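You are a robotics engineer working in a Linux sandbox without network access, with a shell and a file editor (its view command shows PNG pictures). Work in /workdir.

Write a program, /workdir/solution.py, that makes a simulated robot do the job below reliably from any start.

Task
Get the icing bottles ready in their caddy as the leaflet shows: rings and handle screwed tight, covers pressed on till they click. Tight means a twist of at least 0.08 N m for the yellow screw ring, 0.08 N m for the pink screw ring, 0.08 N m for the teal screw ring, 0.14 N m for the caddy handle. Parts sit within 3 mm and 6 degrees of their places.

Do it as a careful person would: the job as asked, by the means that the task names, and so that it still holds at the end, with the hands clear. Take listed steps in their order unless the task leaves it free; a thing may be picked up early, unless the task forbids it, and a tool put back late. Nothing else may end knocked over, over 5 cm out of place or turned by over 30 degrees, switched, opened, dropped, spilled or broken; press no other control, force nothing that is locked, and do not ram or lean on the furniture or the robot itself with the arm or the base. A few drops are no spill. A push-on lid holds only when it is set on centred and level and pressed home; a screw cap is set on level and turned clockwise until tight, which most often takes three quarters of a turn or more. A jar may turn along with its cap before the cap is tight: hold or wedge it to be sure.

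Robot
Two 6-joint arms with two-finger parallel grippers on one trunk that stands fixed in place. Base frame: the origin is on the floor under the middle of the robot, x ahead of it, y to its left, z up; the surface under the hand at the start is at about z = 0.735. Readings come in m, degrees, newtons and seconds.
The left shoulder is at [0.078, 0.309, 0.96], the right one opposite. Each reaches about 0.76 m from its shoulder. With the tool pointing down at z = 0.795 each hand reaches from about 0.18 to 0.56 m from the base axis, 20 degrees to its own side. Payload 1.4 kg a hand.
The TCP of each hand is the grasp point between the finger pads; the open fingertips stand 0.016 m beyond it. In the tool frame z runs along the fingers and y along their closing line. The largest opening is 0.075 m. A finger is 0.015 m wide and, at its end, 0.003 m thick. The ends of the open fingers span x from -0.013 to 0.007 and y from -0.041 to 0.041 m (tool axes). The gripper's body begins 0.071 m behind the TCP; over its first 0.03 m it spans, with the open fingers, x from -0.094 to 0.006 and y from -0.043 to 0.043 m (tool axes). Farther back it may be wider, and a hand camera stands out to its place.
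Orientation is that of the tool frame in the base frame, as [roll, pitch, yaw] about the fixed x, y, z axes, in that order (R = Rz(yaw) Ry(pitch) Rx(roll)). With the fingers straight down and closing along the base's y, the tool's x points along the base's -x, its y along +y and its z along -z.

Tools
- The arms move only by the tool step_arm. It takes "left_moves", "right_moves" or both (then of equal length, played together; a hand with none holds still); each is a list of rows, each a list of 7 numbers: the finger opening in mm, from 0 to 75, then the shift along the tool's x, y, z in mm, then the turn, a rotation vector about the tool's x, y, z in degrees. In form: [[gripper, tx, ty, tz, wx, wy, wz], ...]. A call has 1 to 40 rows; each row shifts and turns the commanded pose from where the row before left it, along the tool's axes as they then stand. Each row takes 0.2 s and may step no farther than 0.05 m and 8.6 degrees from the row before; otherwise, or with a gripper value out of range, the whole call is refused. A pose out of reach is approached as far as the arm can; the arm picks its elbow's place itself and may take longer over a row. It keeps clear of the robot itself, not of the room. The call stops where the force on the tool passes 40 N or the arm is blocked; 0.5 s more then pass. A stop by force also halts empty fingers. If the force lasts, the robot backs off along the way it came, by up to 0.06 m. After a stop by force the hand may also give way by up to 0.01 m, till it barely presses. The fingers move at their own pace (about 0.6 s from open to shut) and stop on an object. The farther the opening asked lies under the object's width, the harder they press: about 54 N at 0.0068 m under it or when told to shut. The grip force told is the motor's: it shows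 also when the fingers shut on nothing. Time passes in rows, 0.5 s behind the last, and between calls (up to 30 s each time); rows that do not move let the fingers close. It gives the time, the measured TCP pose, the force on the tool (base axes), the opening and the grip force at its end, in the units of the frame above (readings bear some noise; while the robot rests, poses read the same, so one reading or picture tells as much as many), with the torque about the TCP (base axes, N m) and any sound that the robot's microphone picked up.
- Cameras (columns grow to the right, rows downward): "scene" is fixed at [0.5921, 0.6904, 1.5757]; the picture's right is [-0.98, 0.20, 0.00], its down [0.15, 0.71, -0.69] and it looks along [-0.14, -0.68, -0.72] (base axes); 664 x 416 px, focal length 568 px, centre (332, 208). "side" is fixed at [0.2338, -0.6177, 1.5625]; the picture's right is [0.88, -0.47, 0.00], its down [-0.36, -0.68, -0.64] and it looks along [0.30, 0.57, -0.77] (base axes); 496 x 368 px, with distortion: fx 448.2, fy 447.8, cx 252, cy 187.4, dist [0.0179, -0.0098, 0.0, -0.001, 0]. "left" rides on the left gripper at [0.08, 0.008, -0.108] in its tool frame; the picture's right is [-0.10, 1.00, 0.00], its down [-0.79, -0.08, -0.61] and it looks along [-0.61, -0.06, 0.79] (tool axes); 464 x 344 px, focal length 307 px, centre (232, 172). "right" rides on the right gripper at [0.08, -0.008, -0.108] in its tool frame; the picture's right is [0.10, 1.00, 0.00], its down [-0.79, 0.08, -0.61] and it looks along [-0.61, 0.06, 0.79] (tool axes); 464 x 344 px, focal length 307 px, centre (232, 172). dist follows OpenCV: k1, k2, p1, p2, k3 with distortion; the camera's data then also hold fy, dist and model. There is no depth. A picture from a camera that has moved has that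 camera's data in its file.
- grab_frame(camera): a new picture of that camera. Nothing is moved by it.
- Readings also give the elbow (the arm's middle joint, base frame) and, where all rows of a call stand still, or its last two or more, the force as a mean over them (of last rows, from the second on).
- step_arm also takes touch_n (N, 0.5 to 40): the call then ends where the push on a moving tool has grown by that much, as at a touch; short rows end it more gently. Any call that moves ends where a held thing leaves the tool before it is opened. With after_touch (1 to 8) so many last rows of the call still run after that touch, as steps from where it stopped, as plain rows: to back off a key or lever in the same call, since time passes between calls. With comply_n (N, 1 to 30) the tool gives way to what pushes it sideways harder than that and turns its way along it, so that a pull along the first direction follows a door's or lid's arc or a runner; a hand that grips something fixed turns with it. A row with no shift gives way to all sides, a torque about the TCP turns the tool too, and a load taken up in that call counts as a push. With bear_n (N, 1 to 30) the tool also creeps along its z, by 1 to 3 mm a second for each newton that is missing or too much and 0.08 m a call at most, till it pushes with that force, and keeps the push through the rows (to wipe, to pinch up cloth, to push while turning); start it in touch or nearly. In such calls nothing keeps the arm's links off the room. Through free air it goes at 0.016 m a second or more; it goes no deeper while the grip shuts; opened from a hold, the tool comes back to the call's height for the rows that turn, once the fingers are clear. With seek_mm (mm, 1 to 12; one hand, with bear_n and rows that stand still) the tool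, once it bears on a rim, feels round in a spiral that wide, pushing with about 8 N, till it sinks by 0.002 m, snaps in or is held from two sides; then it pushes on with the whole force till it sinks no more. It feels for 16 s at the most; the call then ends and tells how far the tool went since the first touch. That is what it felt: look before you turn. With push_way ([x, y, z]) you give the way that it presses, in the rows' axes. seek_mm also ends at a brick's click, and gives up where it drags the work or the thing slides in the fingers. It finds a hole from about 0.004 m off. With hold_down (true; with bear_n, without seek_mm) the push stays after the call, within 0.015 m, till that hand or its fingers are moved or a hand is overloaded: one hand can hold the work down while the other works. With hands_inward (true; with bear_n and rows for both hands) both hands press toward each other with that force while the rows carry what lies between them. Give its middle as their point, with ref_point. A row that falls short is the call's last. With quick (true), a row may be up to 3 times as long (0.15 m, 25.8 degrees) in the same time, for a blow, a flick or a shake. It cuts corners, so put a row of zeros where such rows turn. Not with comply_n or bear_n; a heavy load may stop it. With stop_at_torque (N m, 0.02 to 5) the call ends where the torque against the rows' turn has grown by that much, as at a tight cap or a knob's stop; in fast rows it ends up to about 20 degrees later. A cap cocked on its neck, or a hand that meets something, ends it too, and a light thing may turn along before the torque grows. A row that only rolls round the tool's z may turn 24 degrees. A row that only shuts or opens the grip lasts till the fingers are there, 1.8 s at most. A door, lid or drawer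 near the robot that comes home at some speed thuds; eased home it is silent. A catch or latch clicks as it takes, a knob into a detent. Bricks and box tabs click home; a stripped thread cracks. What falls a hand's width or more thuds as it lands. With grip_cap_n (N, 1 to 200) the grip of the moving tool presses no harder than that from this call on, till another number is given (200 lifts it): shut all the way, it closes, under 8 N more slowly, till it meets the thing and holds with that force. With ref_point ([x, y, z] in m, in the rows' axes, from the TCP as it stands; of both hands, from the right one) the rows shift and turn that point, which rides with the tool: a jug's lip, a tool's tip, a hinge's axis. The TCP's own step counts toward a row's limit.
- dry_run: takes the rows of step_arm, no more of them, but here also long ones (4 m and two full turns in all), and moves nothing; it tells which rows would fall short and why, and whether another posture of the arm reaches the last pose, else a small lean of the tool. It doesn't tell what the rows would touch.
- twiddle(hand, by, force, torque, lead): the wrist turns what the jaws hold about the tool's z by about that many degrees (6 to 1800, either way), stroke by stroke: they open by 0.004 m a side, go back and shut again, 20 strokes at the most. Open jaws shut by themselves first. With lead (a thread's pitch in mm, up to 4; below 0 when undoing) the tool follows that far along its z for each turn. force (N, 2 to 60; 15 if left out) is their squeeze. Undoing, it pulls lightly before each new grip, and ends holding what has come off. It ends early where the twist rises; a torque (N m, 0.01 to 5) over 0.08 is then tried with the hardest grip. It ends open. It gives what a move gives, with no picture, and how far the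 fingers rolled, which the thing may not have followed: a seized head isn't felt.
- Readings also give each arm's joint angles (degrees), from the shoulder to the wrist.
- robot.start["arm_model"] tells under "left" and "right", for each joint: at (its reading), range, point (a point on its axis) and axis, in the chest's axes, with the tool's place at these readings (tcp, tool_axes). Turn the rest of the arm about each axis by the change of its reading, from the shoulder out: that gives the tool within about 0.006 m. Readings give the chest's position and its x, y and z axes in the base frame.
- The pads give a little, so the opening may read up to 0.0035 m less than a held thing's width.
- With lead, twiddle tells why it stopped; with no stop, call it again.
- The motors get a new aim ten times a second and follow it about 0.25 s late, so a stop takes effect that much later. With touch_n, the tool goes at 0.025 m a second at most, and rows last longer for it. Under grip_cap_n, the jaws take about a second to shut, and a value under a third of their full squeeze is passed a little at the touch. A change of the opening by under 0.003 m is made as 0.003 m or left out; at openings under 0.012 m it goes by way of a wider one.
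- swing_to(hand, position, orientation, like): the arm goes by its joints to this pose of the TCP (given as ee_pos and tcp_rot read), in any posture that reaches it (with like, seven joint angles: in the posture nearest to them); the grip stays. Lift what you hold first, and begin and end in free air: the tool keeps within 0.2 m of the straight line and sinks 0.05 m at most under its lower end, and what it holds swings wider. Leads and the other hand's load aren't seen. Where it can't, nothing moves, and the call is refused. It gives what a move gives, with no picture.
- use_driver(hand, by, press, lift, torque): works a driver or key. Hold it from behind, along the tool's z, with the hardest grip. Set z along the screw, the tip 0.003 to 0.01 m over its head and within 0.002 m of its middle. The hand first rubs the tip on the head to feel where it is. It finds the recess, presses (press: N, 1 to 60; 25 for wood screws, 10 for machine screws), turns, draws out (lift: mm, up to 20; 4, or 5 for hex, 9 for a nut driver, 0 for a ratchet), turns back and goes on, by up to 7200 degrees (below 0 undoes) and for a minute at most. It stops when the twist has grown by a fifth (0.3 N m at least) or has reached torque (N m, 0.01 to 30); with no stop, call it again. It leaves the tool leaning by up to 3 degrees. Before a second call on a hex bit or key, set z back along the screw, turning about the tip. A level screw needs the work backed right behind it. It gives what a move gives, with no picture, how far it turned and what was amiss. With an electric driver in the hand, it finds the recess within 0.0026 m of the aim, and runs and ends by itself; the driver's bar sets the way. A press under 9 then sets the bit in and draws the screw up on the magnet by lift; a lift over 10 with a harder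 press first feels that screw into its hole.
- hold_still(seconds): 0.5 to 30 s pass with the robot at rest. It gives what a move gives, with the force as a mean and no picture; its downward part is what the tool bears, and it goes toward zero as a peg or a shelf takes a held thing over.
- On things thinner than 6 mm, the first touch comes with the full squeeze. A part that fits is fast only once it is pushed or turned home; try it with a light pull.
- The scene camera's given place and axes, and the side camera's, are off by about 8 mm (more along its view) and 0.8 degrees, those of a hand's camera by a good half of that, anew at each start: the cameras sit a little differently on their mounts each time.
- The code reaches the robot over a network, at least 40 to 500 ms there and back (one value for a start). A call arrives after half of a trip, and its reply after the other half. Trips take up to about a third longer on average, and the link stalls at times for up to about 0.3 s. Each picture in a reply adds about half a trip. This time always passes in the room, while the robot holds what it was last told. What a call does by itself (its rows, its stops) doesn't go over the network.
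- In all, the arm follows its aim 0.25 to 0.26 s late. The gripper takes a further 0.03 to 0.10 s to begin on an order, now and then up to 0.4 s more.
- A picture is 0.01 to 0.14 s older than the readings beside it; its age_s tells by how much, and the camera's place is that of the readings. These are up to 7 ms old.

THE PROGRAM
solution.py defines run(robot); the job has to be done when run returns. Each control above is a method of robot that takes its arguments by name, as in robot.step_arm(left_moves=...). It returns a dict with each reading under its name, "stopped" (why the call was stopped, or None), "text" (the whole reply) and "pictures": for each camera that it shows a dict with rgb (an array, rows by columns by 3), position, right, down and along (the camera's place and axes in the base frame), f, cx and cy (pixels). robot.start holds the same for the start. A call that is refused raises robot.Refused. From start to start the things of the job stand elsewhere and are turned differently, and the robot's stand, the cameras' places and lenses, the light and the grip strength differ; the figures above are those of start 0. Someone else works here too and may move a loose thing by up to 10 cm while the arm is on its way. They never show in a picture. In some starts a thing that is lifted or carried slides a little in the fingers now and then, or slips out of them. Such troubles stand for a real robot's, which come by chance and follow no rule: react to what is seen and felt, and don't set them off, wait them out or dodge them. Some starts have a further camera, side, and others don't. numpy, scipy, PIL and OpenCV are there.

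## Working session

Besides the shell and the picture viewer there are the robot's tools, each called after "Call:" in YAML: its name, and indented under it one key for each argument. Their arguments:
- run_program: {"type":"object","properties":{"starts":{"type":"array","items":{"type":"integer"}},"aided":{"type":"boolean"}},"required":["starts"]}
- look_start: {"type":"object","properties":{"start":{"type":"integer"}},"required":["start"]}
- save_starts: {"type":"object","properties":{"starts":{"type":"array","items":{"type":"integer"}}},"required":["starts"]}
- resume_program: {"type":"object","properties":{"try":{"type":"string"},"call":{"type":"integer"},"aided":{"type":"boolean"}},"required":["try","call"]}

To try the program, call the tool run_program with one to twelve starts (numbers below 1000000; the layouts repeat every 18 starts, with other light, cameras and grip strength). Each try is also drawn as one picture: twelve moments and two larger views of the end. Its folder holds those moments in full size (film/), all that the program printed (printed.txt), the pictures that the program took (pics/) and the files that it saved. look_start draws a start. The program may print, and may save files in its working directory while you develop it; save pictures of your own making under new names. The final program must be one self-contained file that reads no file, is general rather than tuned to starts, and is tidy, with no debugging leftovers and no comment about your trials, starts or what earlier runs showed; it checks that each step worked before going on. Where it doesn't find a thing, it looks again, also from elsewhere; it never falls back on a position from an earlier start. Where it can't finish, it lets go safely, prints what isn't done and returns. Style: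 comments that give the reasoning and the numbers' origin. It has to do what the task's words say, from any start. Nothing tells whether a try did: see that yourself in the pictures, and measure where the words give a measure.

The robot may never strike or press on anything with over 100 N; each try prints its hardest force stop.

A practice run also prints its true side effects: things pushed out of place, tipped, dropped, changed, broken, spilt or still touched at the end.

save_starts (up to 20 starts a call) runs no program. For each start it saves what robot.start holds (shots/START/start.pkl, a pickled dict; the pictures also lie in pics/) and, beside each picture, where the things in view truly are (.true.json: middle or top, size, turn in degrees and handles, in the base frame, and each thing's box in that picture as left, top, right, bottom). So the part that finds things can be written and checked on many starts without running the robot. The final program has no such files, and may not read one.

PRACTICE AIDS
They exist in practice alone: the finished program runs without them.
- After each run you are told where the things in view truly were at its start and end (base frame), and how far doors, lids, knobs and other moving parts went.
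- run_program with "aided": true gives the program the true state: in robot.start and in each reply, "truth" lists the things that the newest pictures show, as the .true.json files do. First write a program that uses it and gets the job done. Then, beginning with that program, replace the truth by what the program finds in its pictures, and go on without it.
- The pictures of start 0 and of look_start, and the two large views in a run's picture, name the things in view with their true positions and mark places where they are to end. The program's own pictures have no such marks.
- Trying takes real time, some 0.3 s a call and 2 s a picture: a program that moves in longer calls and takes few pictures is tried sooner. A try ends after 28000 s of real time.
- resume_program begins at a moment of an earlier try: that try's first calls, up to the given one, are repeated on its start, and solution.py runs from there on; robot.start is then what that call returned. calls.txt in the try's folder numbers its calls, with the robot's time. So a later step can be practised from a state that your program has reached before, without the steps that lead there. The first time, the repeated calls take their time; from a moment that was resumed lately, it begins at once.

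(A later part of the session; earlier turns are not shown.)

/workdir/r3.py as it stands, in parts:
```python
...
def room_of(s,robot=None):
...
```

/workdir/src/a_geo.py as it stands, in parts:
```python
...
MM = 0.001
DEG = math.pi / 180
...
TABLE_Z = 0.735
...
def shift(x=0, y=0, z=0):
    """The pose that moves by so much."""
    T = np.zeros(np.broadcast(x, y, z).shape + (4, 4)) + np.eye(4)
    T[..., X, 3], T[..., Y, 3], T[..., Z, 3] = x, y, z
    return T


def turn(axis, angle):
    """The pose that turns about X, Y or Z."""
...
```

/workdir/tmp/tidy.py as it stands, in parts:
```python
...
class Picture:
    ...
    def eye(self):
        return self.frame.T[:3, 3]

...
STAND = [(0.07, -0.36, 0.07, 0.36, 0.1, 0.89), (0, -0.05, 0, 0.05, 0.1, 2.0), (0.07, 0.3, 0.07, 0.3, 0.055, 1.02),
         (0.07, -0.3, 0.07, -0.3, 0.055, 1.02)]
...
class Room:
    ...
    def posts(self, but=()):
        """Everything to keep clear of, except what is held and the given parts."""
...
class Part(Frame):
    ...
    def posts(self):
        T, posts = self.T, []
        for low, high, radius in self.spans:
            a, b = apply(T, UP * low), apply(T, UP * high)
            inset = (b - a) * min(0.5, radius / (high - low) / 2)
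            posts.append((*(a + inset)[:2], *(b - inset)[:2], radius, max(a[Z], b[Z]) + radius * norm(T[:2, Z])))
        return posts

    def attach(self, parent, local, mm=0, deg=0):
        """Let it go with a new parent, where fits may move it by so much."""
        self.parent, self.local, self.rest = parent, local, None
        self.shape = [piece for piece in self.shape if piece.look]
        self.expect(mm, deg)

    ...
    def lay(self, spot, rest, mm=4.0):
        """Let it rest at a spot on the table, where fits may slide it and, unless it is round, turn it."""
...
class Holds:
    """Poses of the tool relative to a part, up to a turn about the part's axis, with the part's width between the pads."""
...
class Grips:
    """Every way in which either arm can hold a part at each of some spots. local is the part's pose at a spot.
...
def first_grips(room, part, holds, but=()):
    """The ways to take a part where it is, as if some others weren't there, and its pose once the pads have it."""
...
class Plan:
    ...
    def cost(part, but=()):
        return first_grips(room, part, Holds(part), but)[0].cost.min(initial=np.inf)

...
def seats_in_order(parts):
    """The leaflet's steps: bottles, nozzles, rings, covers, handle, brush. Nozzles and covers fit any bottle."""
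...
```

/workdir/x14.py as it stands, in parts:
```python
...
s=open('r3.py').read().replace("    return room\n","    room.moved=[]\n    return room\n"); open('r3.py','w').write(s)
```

```bash
cd /workdir; cat src/d_room.py src/e_parts.py src/j_job.py
```

```text
# ---------------------------------------------------------------- keeping clear of things

# Gaps over this make no difference to any choice, so they aren't worked out.
FAR = 0.05
# The robot itself refuses to bring its arms nearer to each other than about 55 mm between these balls.
ARM_GAP = 0.075


def gap_to_posts(balls, posts):
    """The least gap, up to FAR, between each set of balls and the posts.

    A post is a prism on the table over a line with a margin round it: (x0, y0, x1, y1, margin, z of its top).
    """
    x, y, z, radius = balls.reshape(-1, 4).T
    gap = np.full(len(x), FAR)
    for x0, y0, x1, y1, margin, top in posts:
        ex, ey = x1 - x0, y1 - y0
        span = margin + radius + FAR
        near = np.nonzero((z - radius < top + FAR) & (np.abs(x - x0 - ex / 2) < span + abs(ex) / 2)
                          & (np.abs(y - y0 - ey / 2) < span + abs(ey) / 2))[0]
        dx, dy, above = x[near] - x0, y[near] - y0, z[near] - top
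        t = np.clip((dx * ex + dy * ey) / (ex * ex + ey * ey + 1e-12), 0, 1)
        beside = np.hypot(dx - t * ex, dy - t * ey) - margin
        distance = np.where((beside > 0) & (above > 0), np.hypot(beside, above), np.maximum(beside, above))
        gap[near] = np.minimum(gap[near], distance - radius[near])
    return gap.reshape(balls.shape[:-1]).min(-1)


def height(balls):
    """How high each set of balls is over the table."""
    return (balls[..., Z] - balls[..., 3]).min(-1) - TABLE_Z


def gap_between(balls, fixed):
    """The least gap between each set of balls and the fixed ones."""
    gap = np.full(balls.shape[:-2], np.inf)
    for ball in fixed:
        gap = np.minimum(gap, (norm(balls[..., :3] - ball[:3]) - balls[..., 3]).min(-1) - ball[3])
    return gap


def bulk_of(arm, q=None):
    """Balls that cover an arm with its fingers and its load, as it stands or in given postures."""
    q = arm.q if q is None else q
    held = [carried(arm.in_hand, arm.load.balls)] if arm.load else []
    hand = np.vstack([finger_balls(max(arm.width, arm.opening))] + held)
    return np.concatenate([arm_balls(arm.chain, q), carried(arm.chain.fk(q), hand)], -2)


def between(a, b):
    """Postures from one to another, 2 degrees apart at most."""
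    return np.linspace(a, b, math.ceil(np.abs(b - a).max() / (2 * DEG)) + 2)


def raised(chain, q, level):
    """The postures that lift the tool straight up to a level, drawn in toward the shoulder where reach runs out."""
    T, path = chain.fk(q), [q]
    need = min(chain.joint_room(q), 3 * DEG) - DEG
    inward = unit((chain.base - T)[:3, 3] * (1, 1, 0)) * np.arange(0, 0.03, 0.001)[:, None]
    count = math.ceil((level - T[Z, 3]) / 0.01)
    for rise in [(level - T[Z, 3]) / max(count, 1)] * count:
        options = shift(inward[:, X], inward[:, Y], rise) @ T
        postures = chain.ik(options)
        good = np.nonzero(chain.joint_room(postures) >= need)[0]
        if not len(good):
            break
        T = options[good[0]]
        path.append(postures[good[0]])


# The robot's own stand: the slab that carries the arms, the post behind its middle, and the two shoulders.
STAND = [(0.07, -0.36, 0.07, 0.36, 0.1, 0.89), (0, -0.05, 0, 0.05, 0.1, 2.0), (0.07, 0.3, 0.07, 0.3, 0.055, 1.02),
         (0.07, -0.3, 0.07, -0.3, 0.055, 1.02)]
# Until the table has been looked over: anything up to 0.145 m tall may stand on it, the leaflets begin 0.7 m ahead,
# and there are taller things off to the right.
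UNSEEN = [(0.5, -1, 0.5, 1, 0.4, 0.88), (0.95, -1, 0.95, 1, 0.25, 1.1), (0.2, -0.68, 0.6, -0.68, 0.2, 0.94)]


class Room:
    """The arms and what stands round them.

    parts begins with the caddy; moved lists those that were put aside. fixtures and doubts are posts for other things
    and for where a lost part may stand. free_table maps the distance to the nearest cell that isn't bare table. margin
    is the gap kept on the way from place to place: wide at first, while the arms may be off by a few centimetres.
    """

    def __init__(self, robot):
        self.arms = [Arm(robot, "left", -1), Arm(robot, "right", 1)]
        for arm, partner in zip(self.arms, self.arms[::-1]):
            arm.partner = partner
        self.parts, self.fixtures, self.free_table, self.margin = [], None, None, 45 * MM
        self.doubts, self.moved = [], []

    @property
    def bodies(self):
        return self.parts + [arm.tool for arm in self.arms]

    def posts(self, but=()):
        """Everything to keep clear of, except what is held and the given parts."""
        if self.fixtures is None:
            return STAND + UNSEEN
        but = list(but) + [arm.load for arm in self.arms]
        # The heights of things well beyond the parts aren't known, so the arms keep out of there.
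        places = np.array([part.middle for part in self.parts])
        far, right = max(0.7, places[:, X].max() + 0.035) + 0.25, min(-0.5, places[:, Y].min() - 0.14) - 0.2
        walls = [(far, -1, far, 1, 0.25, 1.1), (0.2, right, 0.6, right, 0.2, 0.94)]
        parts = [post for part in self.parts if part not in but for post in part.posts]
        return STAND + walls + self.fixtures + self.doubts + parts

    def clearance(self, arm, q):
        balls = bulk_of(arm, q)
        return np.minimum(gap_to_posts(balls, self.posts()), height(balls))

    def home(self, arm):
        """A posture out of the other arm's way, high over the table's corner."""
        return arm.plain.ik(shift(0.27, -0.42 * arm.side, 1.02) @ leaning(-0.5 * arm.side, 0))

    def ways(self, arm, goal):
        """Ways up, across and down to a posture, shortest first: those that cross level, and those that slope or bend."""
        ends = np.array([arm.q, goal])
        heights = arm.chain.fk(ends)[:, Z, 3]
        up, down = (raised(arm.chain, q, heights.min() + 0.4) for q in ends)

        def legs(i, j, bend):
            a, b = up[:i + 1], down[:j + 1]
            via = (1 - bend) * (a[-1] + b[-1]) / 2 + bend * self.home(arm)
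            return a, np.vstack([between(a[-1], via), between(via, b[-1])[1:]]), b[::-1]

        rises = np.ceil((heights.min() - heights) / 0.01 + np.arange(0, 40, 2)[:, None]).clip(0).astype(int)
        others = sorted(product(range(0, len(up), 4), range(0, len(down), 4), (0, 0.35, 0.7)),
                        key=lambda way: np.dot(way, (1, 1, 40)))
        return (legs(i, j, 0) for i, j in rises), (legs(*way) for way in others)

    def route(self, arm, goal, shy=False):
        """The legs of the shortest clear way to a posture. With shy, it also keeps off the other arm as that stands.

        Posts have no overhangs, so the way up from a clear pose is clear.
        """
        if np.isnan(goal).any():
            raise Trouble(f"the {arm.hand} arm doesn't reach there")
        routes, arm.goal = [(-1, None)], goal
        least = min(ARM_GAP, self.apart(arm, arm.q)) - 8 * MM
        for ways in self.ways(arm, goal):
            for legs in ways:
                gap = self.clearance(arm, legs[1]).min()
                if gap > routes[-1][0] and (not shy or self.apart(arm, np.vstack(legs)) > least):
                    routes.append((gap, [leg for leg in legs if len(leg) > 1]))
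                    if gap >= self.margin:
                        return routes[-1][1]
            if routes[-1][0] > 0.6 * self.margin:
                break
        if routes[-1][0] < 0.3 * self.margin:
            raise Trouble(f"no clear way for the {arm.hand} arm")
        return next(legs for gap, legs in routes if gap >= routes[-1][0] - 2 * MM)

    def apart(self, arm, postures):
        """The least gap to the other arm in these postures."""
        return gap_between(bulk_of(arm, postures), bulk_of(arm.partner)).min()

    def make_way(self, arm, postures):
        """Send the other arm home if it is in the way of these postures."""
        if self.apart(arm, postures) < ARM_GAP:
            self.follow(arm.partner, self.route(arm.partner, self.home(arm.partner)))

    def travel(self, arm, goal):
        legs = self.route(arm, goal)
        self.make_way(arm, np.vstack(legs))
        self.follow(arm, legs)

    def follow(self, arm, legs):
        """Go along a route. What was learnt about the arm's errors where it stood doesn't hold elsewhere."""
        arm.more_lag[:], arm.tool.local = 0, np.eye(4)
        for leg in legs:
            if not arm.drive(paced(arm.chain, leg, 0.6 if arm.load else 1)):
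                raise Trouble(f"the {arm.hand} arm was stopped on its way: {arm.reply['stopped']}")
        if stretch(arm.chain, arm.q) > 1.25:
            arm.settle()

    def views(self, arm, target, row, distances):
        """Clear postures in which a point shows at a row of the hand's picture, with the camera's place in each."""
        heading, zenith, distance = grid(np.arange(0, 360, 10) * DEG, np.arange(-10, 86, 6) * DEG, distances)
        ray = arm.camera.local[:3, :3] @ unit([0, (row - 172) / 307, 1])
        T = leaning(heading, zenith - math.atan2(-ray[X], ray[Z]))
        eyes = target - apply(T, ray) * distance[:, None]
        T[:, :3, 3] = eyes - apply(T, arm.camera.local[:3, 3])
        q = arm.chain.ik(T)
        good = arm.chain.joint_room(q) > 5 * DEG
        good[good] = self.clearance(arm, q[good]) > self.margin
        return q[good], eyes[good]


# ---------------------------------------------------------------- the parts

# Sizes (mm) come from outlines fitted to close pictures. Each part's z runs along its axis, from the face it sits on.
# The leaflet's view from above gives the pockets' colours, with the brush's hole toward -y.
POCKETS = {"pink": (0, 52), "yellow": (-45.03, -26), "teal": (45.03, -26)}
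BRUSH_HOLE = (0, -68)
# The caddy is a disc on 3 mm feet; its pockets are 22 mm deep.
CADDY_TOP, POCKET_FLOOR = 30, 8


def shape_of(kind, colour):
    """The pieces that make up a part."""
    if kind == "caddy":
        return ([Piece(lathe([(94, 3), (94, CADDY_TOP)], 72), "brown"),
                 Piece(lathe([(6.4, CADDY_TOP - 0.3)], 20, BRUSH_HOLE), "dark", UP),
                 Piece(lathe([(3.7, CADDY_TOP), (3.7, 41), (3, 42)], 12), "any")]
                + [Piece(octagons([(22.8, 3.3, CADDY_TOP - 0.3)], at), "any", UP) for at in POCKETS.values()])
    if kind == "bottle":
        return [Piece(octagons([(21, 4.5, 0), (21.9, 4.5, 1), (21.9, 4.5, 73.5), (19.5, 5, 77.5), (14, 4, 81)]), colour),
                Piece(lathe([(11.9, 81), (11.9, 93.8)], 24), "white"),
                Piece(lathe([(7.6, 92.5), (7.3, 99), (6.4, 102)], 20), "any")]
    if kind == "nozzle":
        return [Piece(lathe([(10.85, 0), (10.85, 0.8)], 24), "any"),
                Piece(lathe([(9.1, 0.3), (9, 14), (5.95, 24.5), (2.4, 33.7)], 24), "any")]
    if kind == "ring":
        return [Piece(lathe([(16.2, 0), (16.2, 15.5), (15.6, 16)], 28), colour), Piece(lathe([(9.45, 16)], 20), "any", UP),
                Piece(lathe([(13, 0)], 20), "any", -UP)]
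    if kind == "cover":
        return [Piece(lathe([(12.15, 0), (12.15, 13.6), (8.6, 29.4), (6.5, 31)], 24), "white"),
                Piece(lathe([(10, 0)], 20), "dark", -UP)]
    if kind == "handle":
        return [Piece(lathe([(7.95, 0), (7.95, 19.5), (5.95, 24)], 16), "any"),
                Piece(lathe([(5.95, 5), (5.95, 150)], 16), "any"),
                Piece(lathe([(9.6, 138.6), (14.9, 143.4), (14.9, 157), (10.7, 163)], 20), "brown")]
    return [Piece(lathe([(5.8, 0), (5.8, 67.4)], 16), "blue"), Piece(lathe([(5.7, 66.5), (5.7, 87.5)], 16), "any"),
            Piece(lathe([(4.8, 86.5), (5.6, 95), (3.2, 105), (1, 110.5)], 16), "any")]


def lying(height, tilt):
    """A rest with the middle of the foot so high (mm) and the axis so far from upright (deg)."""
    return shift(0, 0, height * MM) @ turn(Y, tilt * DEG)


# The ways each kind can rest on the table, the usual one first, with the turn about the vertical after which it looks the same.
STANDING = np.eye(4)
RESTS = {
    "caddy": [(STANDING, 360)],
    "bottle": [(STANDING, 90), (lying(22, 90), 360)],
    "nozzle": [(STANDING, 0), (lying(10.7, 98.5), 360)],
    "ring": [(STANDING, 0), (lying(16, 180), 0), (lying(16.2, 90), 360)],
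    "cover": [(lying(12.06, 97), 360), (STANDING, 0)],
    "handle": [(lying(7.95, 87.2), 360)],
    "brush": [(shift(0, 0, 5 * MM), 0), (lying(5.8, 90), 360)],
}


def marks_of(kind, colour):
    """Points on a part and what a picture shows there. The first group's patch of colour is what betrays the part."""
    marks = {
        "caddy": [("brown", lathe([(88, CADDY_TOP), (88, 7)], 10)), ("edge", lathe([(6.4, CADDY_TOP)], 6, BRUSH_HOLE)),
                  ("edge", [(x + a, y + b, CADDY_TOP) for x, y in POCKETS.values() for s in (-22.8, 22.8) for t in (-14, 0, 14)
                            for a, b in ((s, t), (t, s))])],
        "bottle": [(colour, octagons([(19.5, 4, 3), (19.5, 4, 70)])), ("white", lathe([(9, 90)], 4))],
        "nozzle": [("grey", lathe([(10, 0.8)], 10)), ("spot", [(0, 0, 33.5)])],
        "ring": [(colour, lathe([(14, 2), (14, 14)], 8))],
        "cover": [("white", lathe([(9.8, 4), (9.8, 13), (6, 28)], 6))],
        "handle": [("brown", lathe([(11.5, 143), (11.5, 157)], 6)), ("grey", lathe([(3, z) for z in range(4, 135, 16)], 2))],
        "brush": [("blue", lathe([(3, 36), (3, 50), (3, 63)], 4)), ("grey", lathe([(2, 75), (2, 95)], 3))],
    }[kind]
    return [(look, np.array(points, float) * MM) for look, points in marks]


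# What each kind weighs (N), from how far it pulls the arm down.
WEIGHTS = {"bottle": 2.0, "handle": 0.8}


class Part(Frame):
    """One thing of the job. Its parent is a spot on the table, the tool that holds it or the seat it sits in.

    rest is the number of its rest while it is on the table. fresh tells that it has only just been found.
    """

    def __init__(self, kind, colour=None):
        super().__init__(np.eye(4), None, shape_of(kind, colour))
        self.kind, self.colour, self.marks = kind, colour, marks_of(kind, colour)
        self.name, self.weight, self.rest = f"{colour} {kind}" if colour else kind, WEIGHTS.get(kind, 0), None
        self.fresh = False
        # Each solid piece as a cylinder about the axis: its lower end, upper end and radius.
        self.spans = np.array([(piece.corners[:, Z].min(), piece.corners[:, Z].max(), norm(piece.corners[:, :2]).max())
                               for piece in self.shape if piece.planes is not None])
        self.length, self.width = self.spans[:, 1].max(), 2 * self.spans[:, 2].max()
        self.balls = np.array([(0, 0, z, radius) for low, high, radius in self.spans
                               for z in np.linspace(low, high, 2 * math.ceil((high - low) / radius / 2) + 1)[1::2]])

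    @property
    def middle(self):
        return apply(self.T, UP * self.length / 2)

    @property
    def posts(self):
        T, posts = self.T, []
        for low, high, radius in self.spans:
            a, b = apply(T, UP * low), apply(T, UP * high)
            inset = (b - a) * min(0.5, radius / (high - low) / 2)
            posts.append((*(a + inset)[:2], *(b - inset)[:2], radius, max(a[Z], b[Z]) + radius * norm(T[:2, Z])))
        return posts

    def attach(self, parent, local, mm=0, deg=0):
        """Let it go with a new parent, where fits may move it by so much."""
        self.parent, self.local, self.rest = parent, local, None
        self.shape = [piece for piece in self.shape if piece.look]
        self.expect(mm, deg)

    def shade(self):
        """Near the hand white turns grey or black and shiny blue turns grey, so from now on any edge counts."""
        for piece in self.shape:
            piece.look = "any" if piece.look in ("white", "blue") else piece.look

    def lay(self, spot, rest, mm=4.0):
        """Let it rest at a spot on the table, where fits may slide it and, unless it is round, turn it."""
        local, period = RESTS[self.kind][rest]
        self.attach(Frame(spot, mm=(mm, mm, 0.3), deg=(0, 0, 2 * mm * (period > 0))), local)
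        self.rest = rest
        if self.kind == "brush" and rest == 0:
            # The brush's stand hides its lowest 31 mm.
            self.shape.append(Piece(lathe([(18, -5), (18, 31)], 8), None))
        return self


# ---------------------------------------------------------------- the job

def inspect(room, seat, arm=None):
    """Check from two sides, in doubt from more, that a part sits in its seat. One that doesn't is noted as loose."""
    part = seat.part
    arm = arm or min(room.arms, key=lambda arm: norm(arm.T[:3, 3] - part.middle))
    meant, play = shift(*part.local[:2, 3], -seat.travel) if seat.thread and seat.fast else part.local, part.sigma
    points = apply(part.T, UP * part.length * np.array([[0.5], [0.7], [0.9]]))
    # Rings and covers hide much of what tells them from the things beneath, and one that came fast is surely there.
    least = BORNE_OUT if part.kind in ("bottle", "nozzle", "brush") else 0 if seat.fast else REFUTED
    for count in (1, 2):
        views = lookouts(room, arm, seat, points, arm.q[None], count)
        part.local = meant
        part.expect(3, (4, 4, 4 * (part.kind == "bottle")))
        try:
            support, seen = look_at_seat(room, arm, seat, views), part.T
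        finally:
            off = step_of(inv(meant) @ part.local)
            part.local, part.prior, part.sigma = meant, meant, play
        say('  final', off / U6, '%.2f' % support, tstr(arm.robot, part, True))
        # These limits are the task's 3 mm and 6 degrees plus the fit's own error; a part that is in can't be off by so much.
        if support >= least and off[Z] < 4 * MM and norm(off[:2]) < 4 * MM and norm(off[3:]) < 9 * DEG:
            return
        arm.partner.bad_goals.append(views[0])
    if support < least or not seat.thread and part.kind != "cover":
        part.attach(Frame(seen), np.eye(4), 1, (2, 2, 0))
        raise Lost(part) if support < least else Trouble(f"the {part.name} sits askew")
    if seat.thread and seat.turned < seat.thread - 200 * DEG and seat.fast:
        seat.pushed, seat.fast = 0.0, False
        raise Trouble(f"the {part.name} stopped short of its thread's end")


def mount(room, seat):
    """Put one part into its seat and make it fast, going on from however far that has got."""
    part, arm = seat.part, None
    if not seat.filled:
        plan = fetch(room, seat)
        arm = plan.arm
        insert(room, seat, plan)
        if seat.thread:
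            room.make_way(arm, arm.joints_for(about(part, np.linspace(0, FIRST_STROKE, 4)) @ arm.T))
            stroke(arm, seat, FIRST_STROKE)
        elif not seat.fast:
            # The carrying grip may lean, and then slides under the harder presses.
            press_home(arm, seat, PRESSES[:2])
        open_fingers(arm)
        withdraw(arm, [part] + seat.stack)
    if not seat.fast:
        if seat.thread:
            arm = screw(room, seat)
        else:
            arm = regrip(room, seat)[0]
            press_home(arm, seat, PRESSES)
            open_fingers(arm)
        withdraw(arm, [part] + seat.stack)
    if not seat.fast:
        raise Trouble(f"the {part.name} did not click")
    inspect(room, seat, arm)


def check_hands(room):
    """Feel whether each hand still has its part, and open one that is shut on something else. Returns the parts dropped."""
    dropped = []
    for arm in room.arms:
        if arm.load:
            arm.set_fingers(0)
            if arm.width < arm.load_width - 5 * MM:
                part, arm.load = arm.load, None
                dropped.append(part.lay(shift(*part.middle[:2], TABLE_Z), 0))
        if not arm.load and arm.opening == 0 and arm.width > 3 * MM:
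            open_fingers(arm)
    return dropped


def recover(room, trouble):
    """After a trouble: shun the postures that it came in, and find what has gone missing."""
    for arm in room.arms:
        if arm.goal is not None:
            arm.bad_goals.append(arm.goal)
        arm.goal = None
    lost = check_hands(room)
    if isinstance(trouble, Lost) and trouble.part not in lost:
        lost.append(trouble.part)
    for part in lost:
        if isinstance(part.parent, Seat):
            inspect(room, part.parent)
        else:
            find_again(room, part)


def persist(room, seats):
    """Mount the first of the parts that are still to go, trying anew after each trouble."""
    trouble = None
    for arm in room.arms:
        arm.goal, arm.bad_goals = None, []
    for _ in range(10):
        try:
            if trouble:
                recover(room, trouble)
            make_room(room, seats)
            return mount(room, seats[0])
        except Trouble as new_trouble:
            trouble = new_trouble
            say('TROUBLE', trouble, [a.reply['stopped'] for a in room.arms], tstr(room.arms[0].robot, seats[0].part, True))
    raise trouble


def stand_down(room):
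    """Set down what is still held, and take both hands clear of the work."""
    for arm in room.arms:
        for _ in range(3):
            try:
                check_hands(room)
                if arm.load:
                    put_down(room, arm, Plan(room, arm.load))
                room.travel(arm, room.home(arm))
                break
            except Trouble as trouble:
                print(f"While taking the {arm.hand} hand away: {trouble}.")


def run(robot):
    room, seats = Room(robot), None
    try:
        missing = survey(room)
        if missing:
            raise Trouble("not found: " + ", ".join(missing))
        seats = seats_in_order(room.parts)
        while seats:
            say_step(room, seats)
            persist(room, seats)
            seats.pop(0)
        print("Done: every part is in its place, screwed tight or clicked on.")
    except Exception as error:
        # Whatever ended the job, the hands still have to let go and get clear.
        say(_tb.format_exc())
        print(f"Not done: {', '.join(seat.part.name for seat in seats) if seats else 'any of the job'}; {error}.")
    stand_down(room)
```

```bash
cd /workdir; cat w8.py; echo ------; cat r3.py; echo -----; cat r5.py; echo ----; cat mk.sh; cat ed.py
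```

```text
from r3 import *
pitch=float(sys.argv[1])
for s in sys.argv[2:]:
    room=room_of(s)
    for a in room.arms: a.chain.correct(np.radians([0,0,0,pitch,0,0])-a.chain.zero)
    print(s,pitch,' | '.join(virtual(room)),flush=True)
------
from r2 import *
import time
def room_of(s,robot=None):
    fs=sorted(glob.glob(f'/workdir/runs/*_start{s}/ck00_*'))
    if fs: room=undump(fs[-1],robot)
    else:
        room,pics=undump(f'/workdir/runs/011_start{s}/survey.pkl',robot); room.doubts=[]; map_table(room,pics); room.margin=0.025
    room.parts=[Part(p.kind,p.colour).lay(p.parent.local,p.rest) for p in room.parts]
    for a,b in zip(room.arms,room.arms[::-1]): a.partner=b; a.by_tips=False; a.goal=None; a.bad_goals=[]; a.sure=True
    room.moved=[]
    return room
def virtual(room):
    out=[]
    for seat in seats_in_order(room.parts):
        p=seat.part; s=p.kind[:2]+':'; t=time.time()
        try:
            for k in range(4):
                P=Plan(room,p,seat); a=P.arm; lean=lambda T:np.arccos(-T[2,2])/DEG
                if k==0: s+='%.1f '%P.cost
                s+='%s%.0f'%(a.hand[0],lean(P.tool))+('w%.0f'%(P.width/MM) if p.kind in('handle',) or P.width>0.03 and p.kind=='cover' else ''); a.load=p; a.by_tips=P.shaky; s+="!"*bool(P.shaky); a.width=P.width; p.attach(Frame(shift(*PADS),Frame(P.tool)),inv(P.tool@shift(*PADS))@p.T)
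                P=Plan(room,p,seat); a.load=None; s+='>%.0f'%lean(P.tool)
                if P.rest is None: break
                s+='s%d '%P.rest; p.lay(P.then@inv(RESTS[p.kind][P.rest][0]),P.rest)
        except Trouble as e: s+='FAIL'
        for a in room.arms: a.load=None
        p.attach(seat,np.eye(4)); out.append(s+(' (%.0fs)'%(time.time()-t) if time.time()-t>15 else ''))
    return out
if __name__=='__main__':
  for s in sys.argv[1:]:
    print(s,' | '.join(virtual(room_of(s))[3:]),flush=True)
-----
from r3 import *
os.chdir('/workdir/tmp'); f=Fake(G,0); f.truth=None; f.r['time_s']=0; f.seen={}
room=room_of(sys.argv[1],f) if len(sys.argv)<4 else undump(glob.glob('/workdir/runs/%s/ck%02d_*'%(sys.argv[2],int(sys.argv[3])))[0],f); f.adopt(room)
def examine(room,pictures,parts,reaches=None):
    pairs=[(p,b) for b in parts for p in pictures]; fit(pairs,room.parts,()); return {p:1 for p in parts}
G['examine']=examine; _fit=G['fit']; G['fit']=lambda pairs,others=(),reaches=():_fit(pairs,others,())
def grip(arm,width,sq): arm.set_fingers(width); return True
G['grip']=grip; f.r.update({h+'_grip_force':0 for h in('left','right')}); G['dump']=lambda *a:0; f.r['heard']='snap'
_sf=Arm.set_fingers
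def set_fingers(arm,opening,**k): _sf(arm,arm.width if arm.load and opening==0 else opening,**k)
Arm.set_fingers=set_fingers
_stroke=G['stroke']
def stroke(arm,seat,angle):
    f.r[arm.hand+'_wrist_torque']=[0,0,0.5*(seat.turned>seat.thread)]; return _stroke(arm,seat,angle)
G['stroke']=stroke; G['Room']=lambda r:room; G['survey']=lambda r:[]; G['_log'][0]=open('/workdir/tmp/say%s.txt'%sys.argv[1],'w')
t=time.time(); G['_run'](f); print(f.t,f.n,time.time()-t)
----
#!/bin/sh
# mk.sh [dev files...]: builds solution.py
cd /workdir; cat src/[a-z]_*.py > solution.py; for f in "$@"; do cat src/$f.py >> solution.py; done; python3 -m py_compile solution.py && wc -l solution.py
def sub(f,*pairs):
    p=f'/workdir/src/{f}.py'; s=open(p).read()
    for a,b in zip(pairs[::2],pairs[1::2]):
        assert s.count(a)==1,(f,s.count(a),a[:80]); s=s.replace(a,b)
    open(p,'w').write(s)
def fn(f,start,end,new):
    """replace from the line that starts with `start` up to (not incl.) the one that starts with `end` (None: end of file)"""
    p=f'/workdir/src/{f}.py'; s=open(p).read(); assert s.count('\n'+start)==1,(f,start,s.count('\n'+start))
    i=s.index('\n'+start)+1; j=len(s) if end is None else s.index('\n'+end,i)+1
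    open(p,'w').write(s[:i]+new+s[j:])
```

```bash
cd /workdir; nproc; free -g | head -2; cat > z1.py <<'E'
from r3 import *
room=room_of(1)
seats=seats_in_order(room.parts)
print([(p.name,(p.middle/MM).round().tolist()) for p in room.parts])
print(np.round(room.fixtures,3))
print(np.round(room.posts()[4:6],3))
s0=seats[0]; s0.part.attach(s0,np.eye(4))
seat=[s for s in seats if s.part.colour=='yellow' and s.part.kind=='bottle'][0]; p=seat.part
for yaw in (-90,-100,-110,-120):
    spot=shift(0.649,0.03,TABLE_Z)@turn(Z,yaw*DEG)@shift(-0.051,0,0)
    p.lay(spot,1)
    h=Holds(p)
    g,_=first_grips(room,p,h)
    print(yaw,p.middle/MM,g.cost.min(initial=np.inf),g.cost.shape)
    g=Grips(room,h,np.eye(4)[None],p.T,STAND,0.015,thorough=True); print(' no posts',g.cost.min((1,2)))
    g=Grips(room,h,np.eye(4)[None],p.T,room.posts([p])[:4]+room.posts([p])[6:],0.015,thorough=True); print(' no walls',g.cost.min((1,2)))
    g=Grips(room,h,np.eye(4)[None],p.T,room.posts([p])[:6],0.015,thorough=True); print(' walls only',g.cost.min((1,2)))
    g=Grips(room,h,np.eye(4)[None],p.T,STAND+room.fixtures,0.015,thorough=True); print(' fixt only',g.cost.min((1,2)))
E
python3 z1.py
```

```text
2
               total        used        free      shared  buff/cache   available
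Mem:               3           0           3           0           0           3
[('caddy', [440.0, 35.0, 756.0]), ('pink bottle', [424.0, -131.0, 786.0]), ('yellow bottle', [593.0, 100.0, 786.0]), ('teal bottle', [573.0, -69.0, 786.0]), ('brush', [341.0, 296.0, 795.0]), ('handle', [412.0, 198.0, 747.0]), ('pink ring', [350.0, -202.0, 743.0]), ('yellow ring', [296.0, 56.0, 743.0]), ('teal ring', [395.0, -276.0, 743.0]), ('cover', [541.0, -232.0, 745.0]), ('cover', [262.0, -62.0, 746.0]), ('cover', [472.0, -246.0, 745.0]), ('nozzle', [304.0, -108.0, 752.0]), ('nozzle', [238.0, -212.0, 752.0]), ('nozzle', [471.0, -196.0, 752.0])]
[[ 0.5 -0.5  0.5 -0.5  0.0  0.8]
 [ 0.5 -0.4  0.5 -0.4  0.0  0.8]
 [ 0.4 -0.6  0.5 -0.6  0.0  0.8]
 [ 0.4 -0.5  0.4 -0.5  0.0  0.8]
 [ 0.3 -0.4  0.3 -0.4  0.0  0.8]
 [ 0.3  0.3  0.4  0.3  0.0  0.8]]
[[ 0.9 -1.0  0.9  1.0  0.2  1.1]
 [ 0.2 -0.7  0.6 -0.7  0.2  0.9]]
-90 [649.0  30.0 757.0] inf (2, 1, 242)
 no posts [inf inf]
 no walls [inf inf]
 walls only [inf inf]
 fixt only [inf inf]
-100 [649.0  30.0 757.0] inf (2, 1, 242)
 no posts [inf inf]
 no walls [inf inf]
 walls only [inf inf]
 fixt only [inf inf]
-110 [649.0  30.0 757.0] inf (2, 1, 242)
 no posts [inf 4.4]
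 no walls [inf inf]
 walls only [inf 4.8]
 fixt only [inf 4.4]
-120 [649.0  30.0 757.0] inf (2, 1, 242)
 no posts [inf 2.9]
 no walls [inf inf]
 walls only [inf 3.3]
 fixt only [inf 2.9]
```

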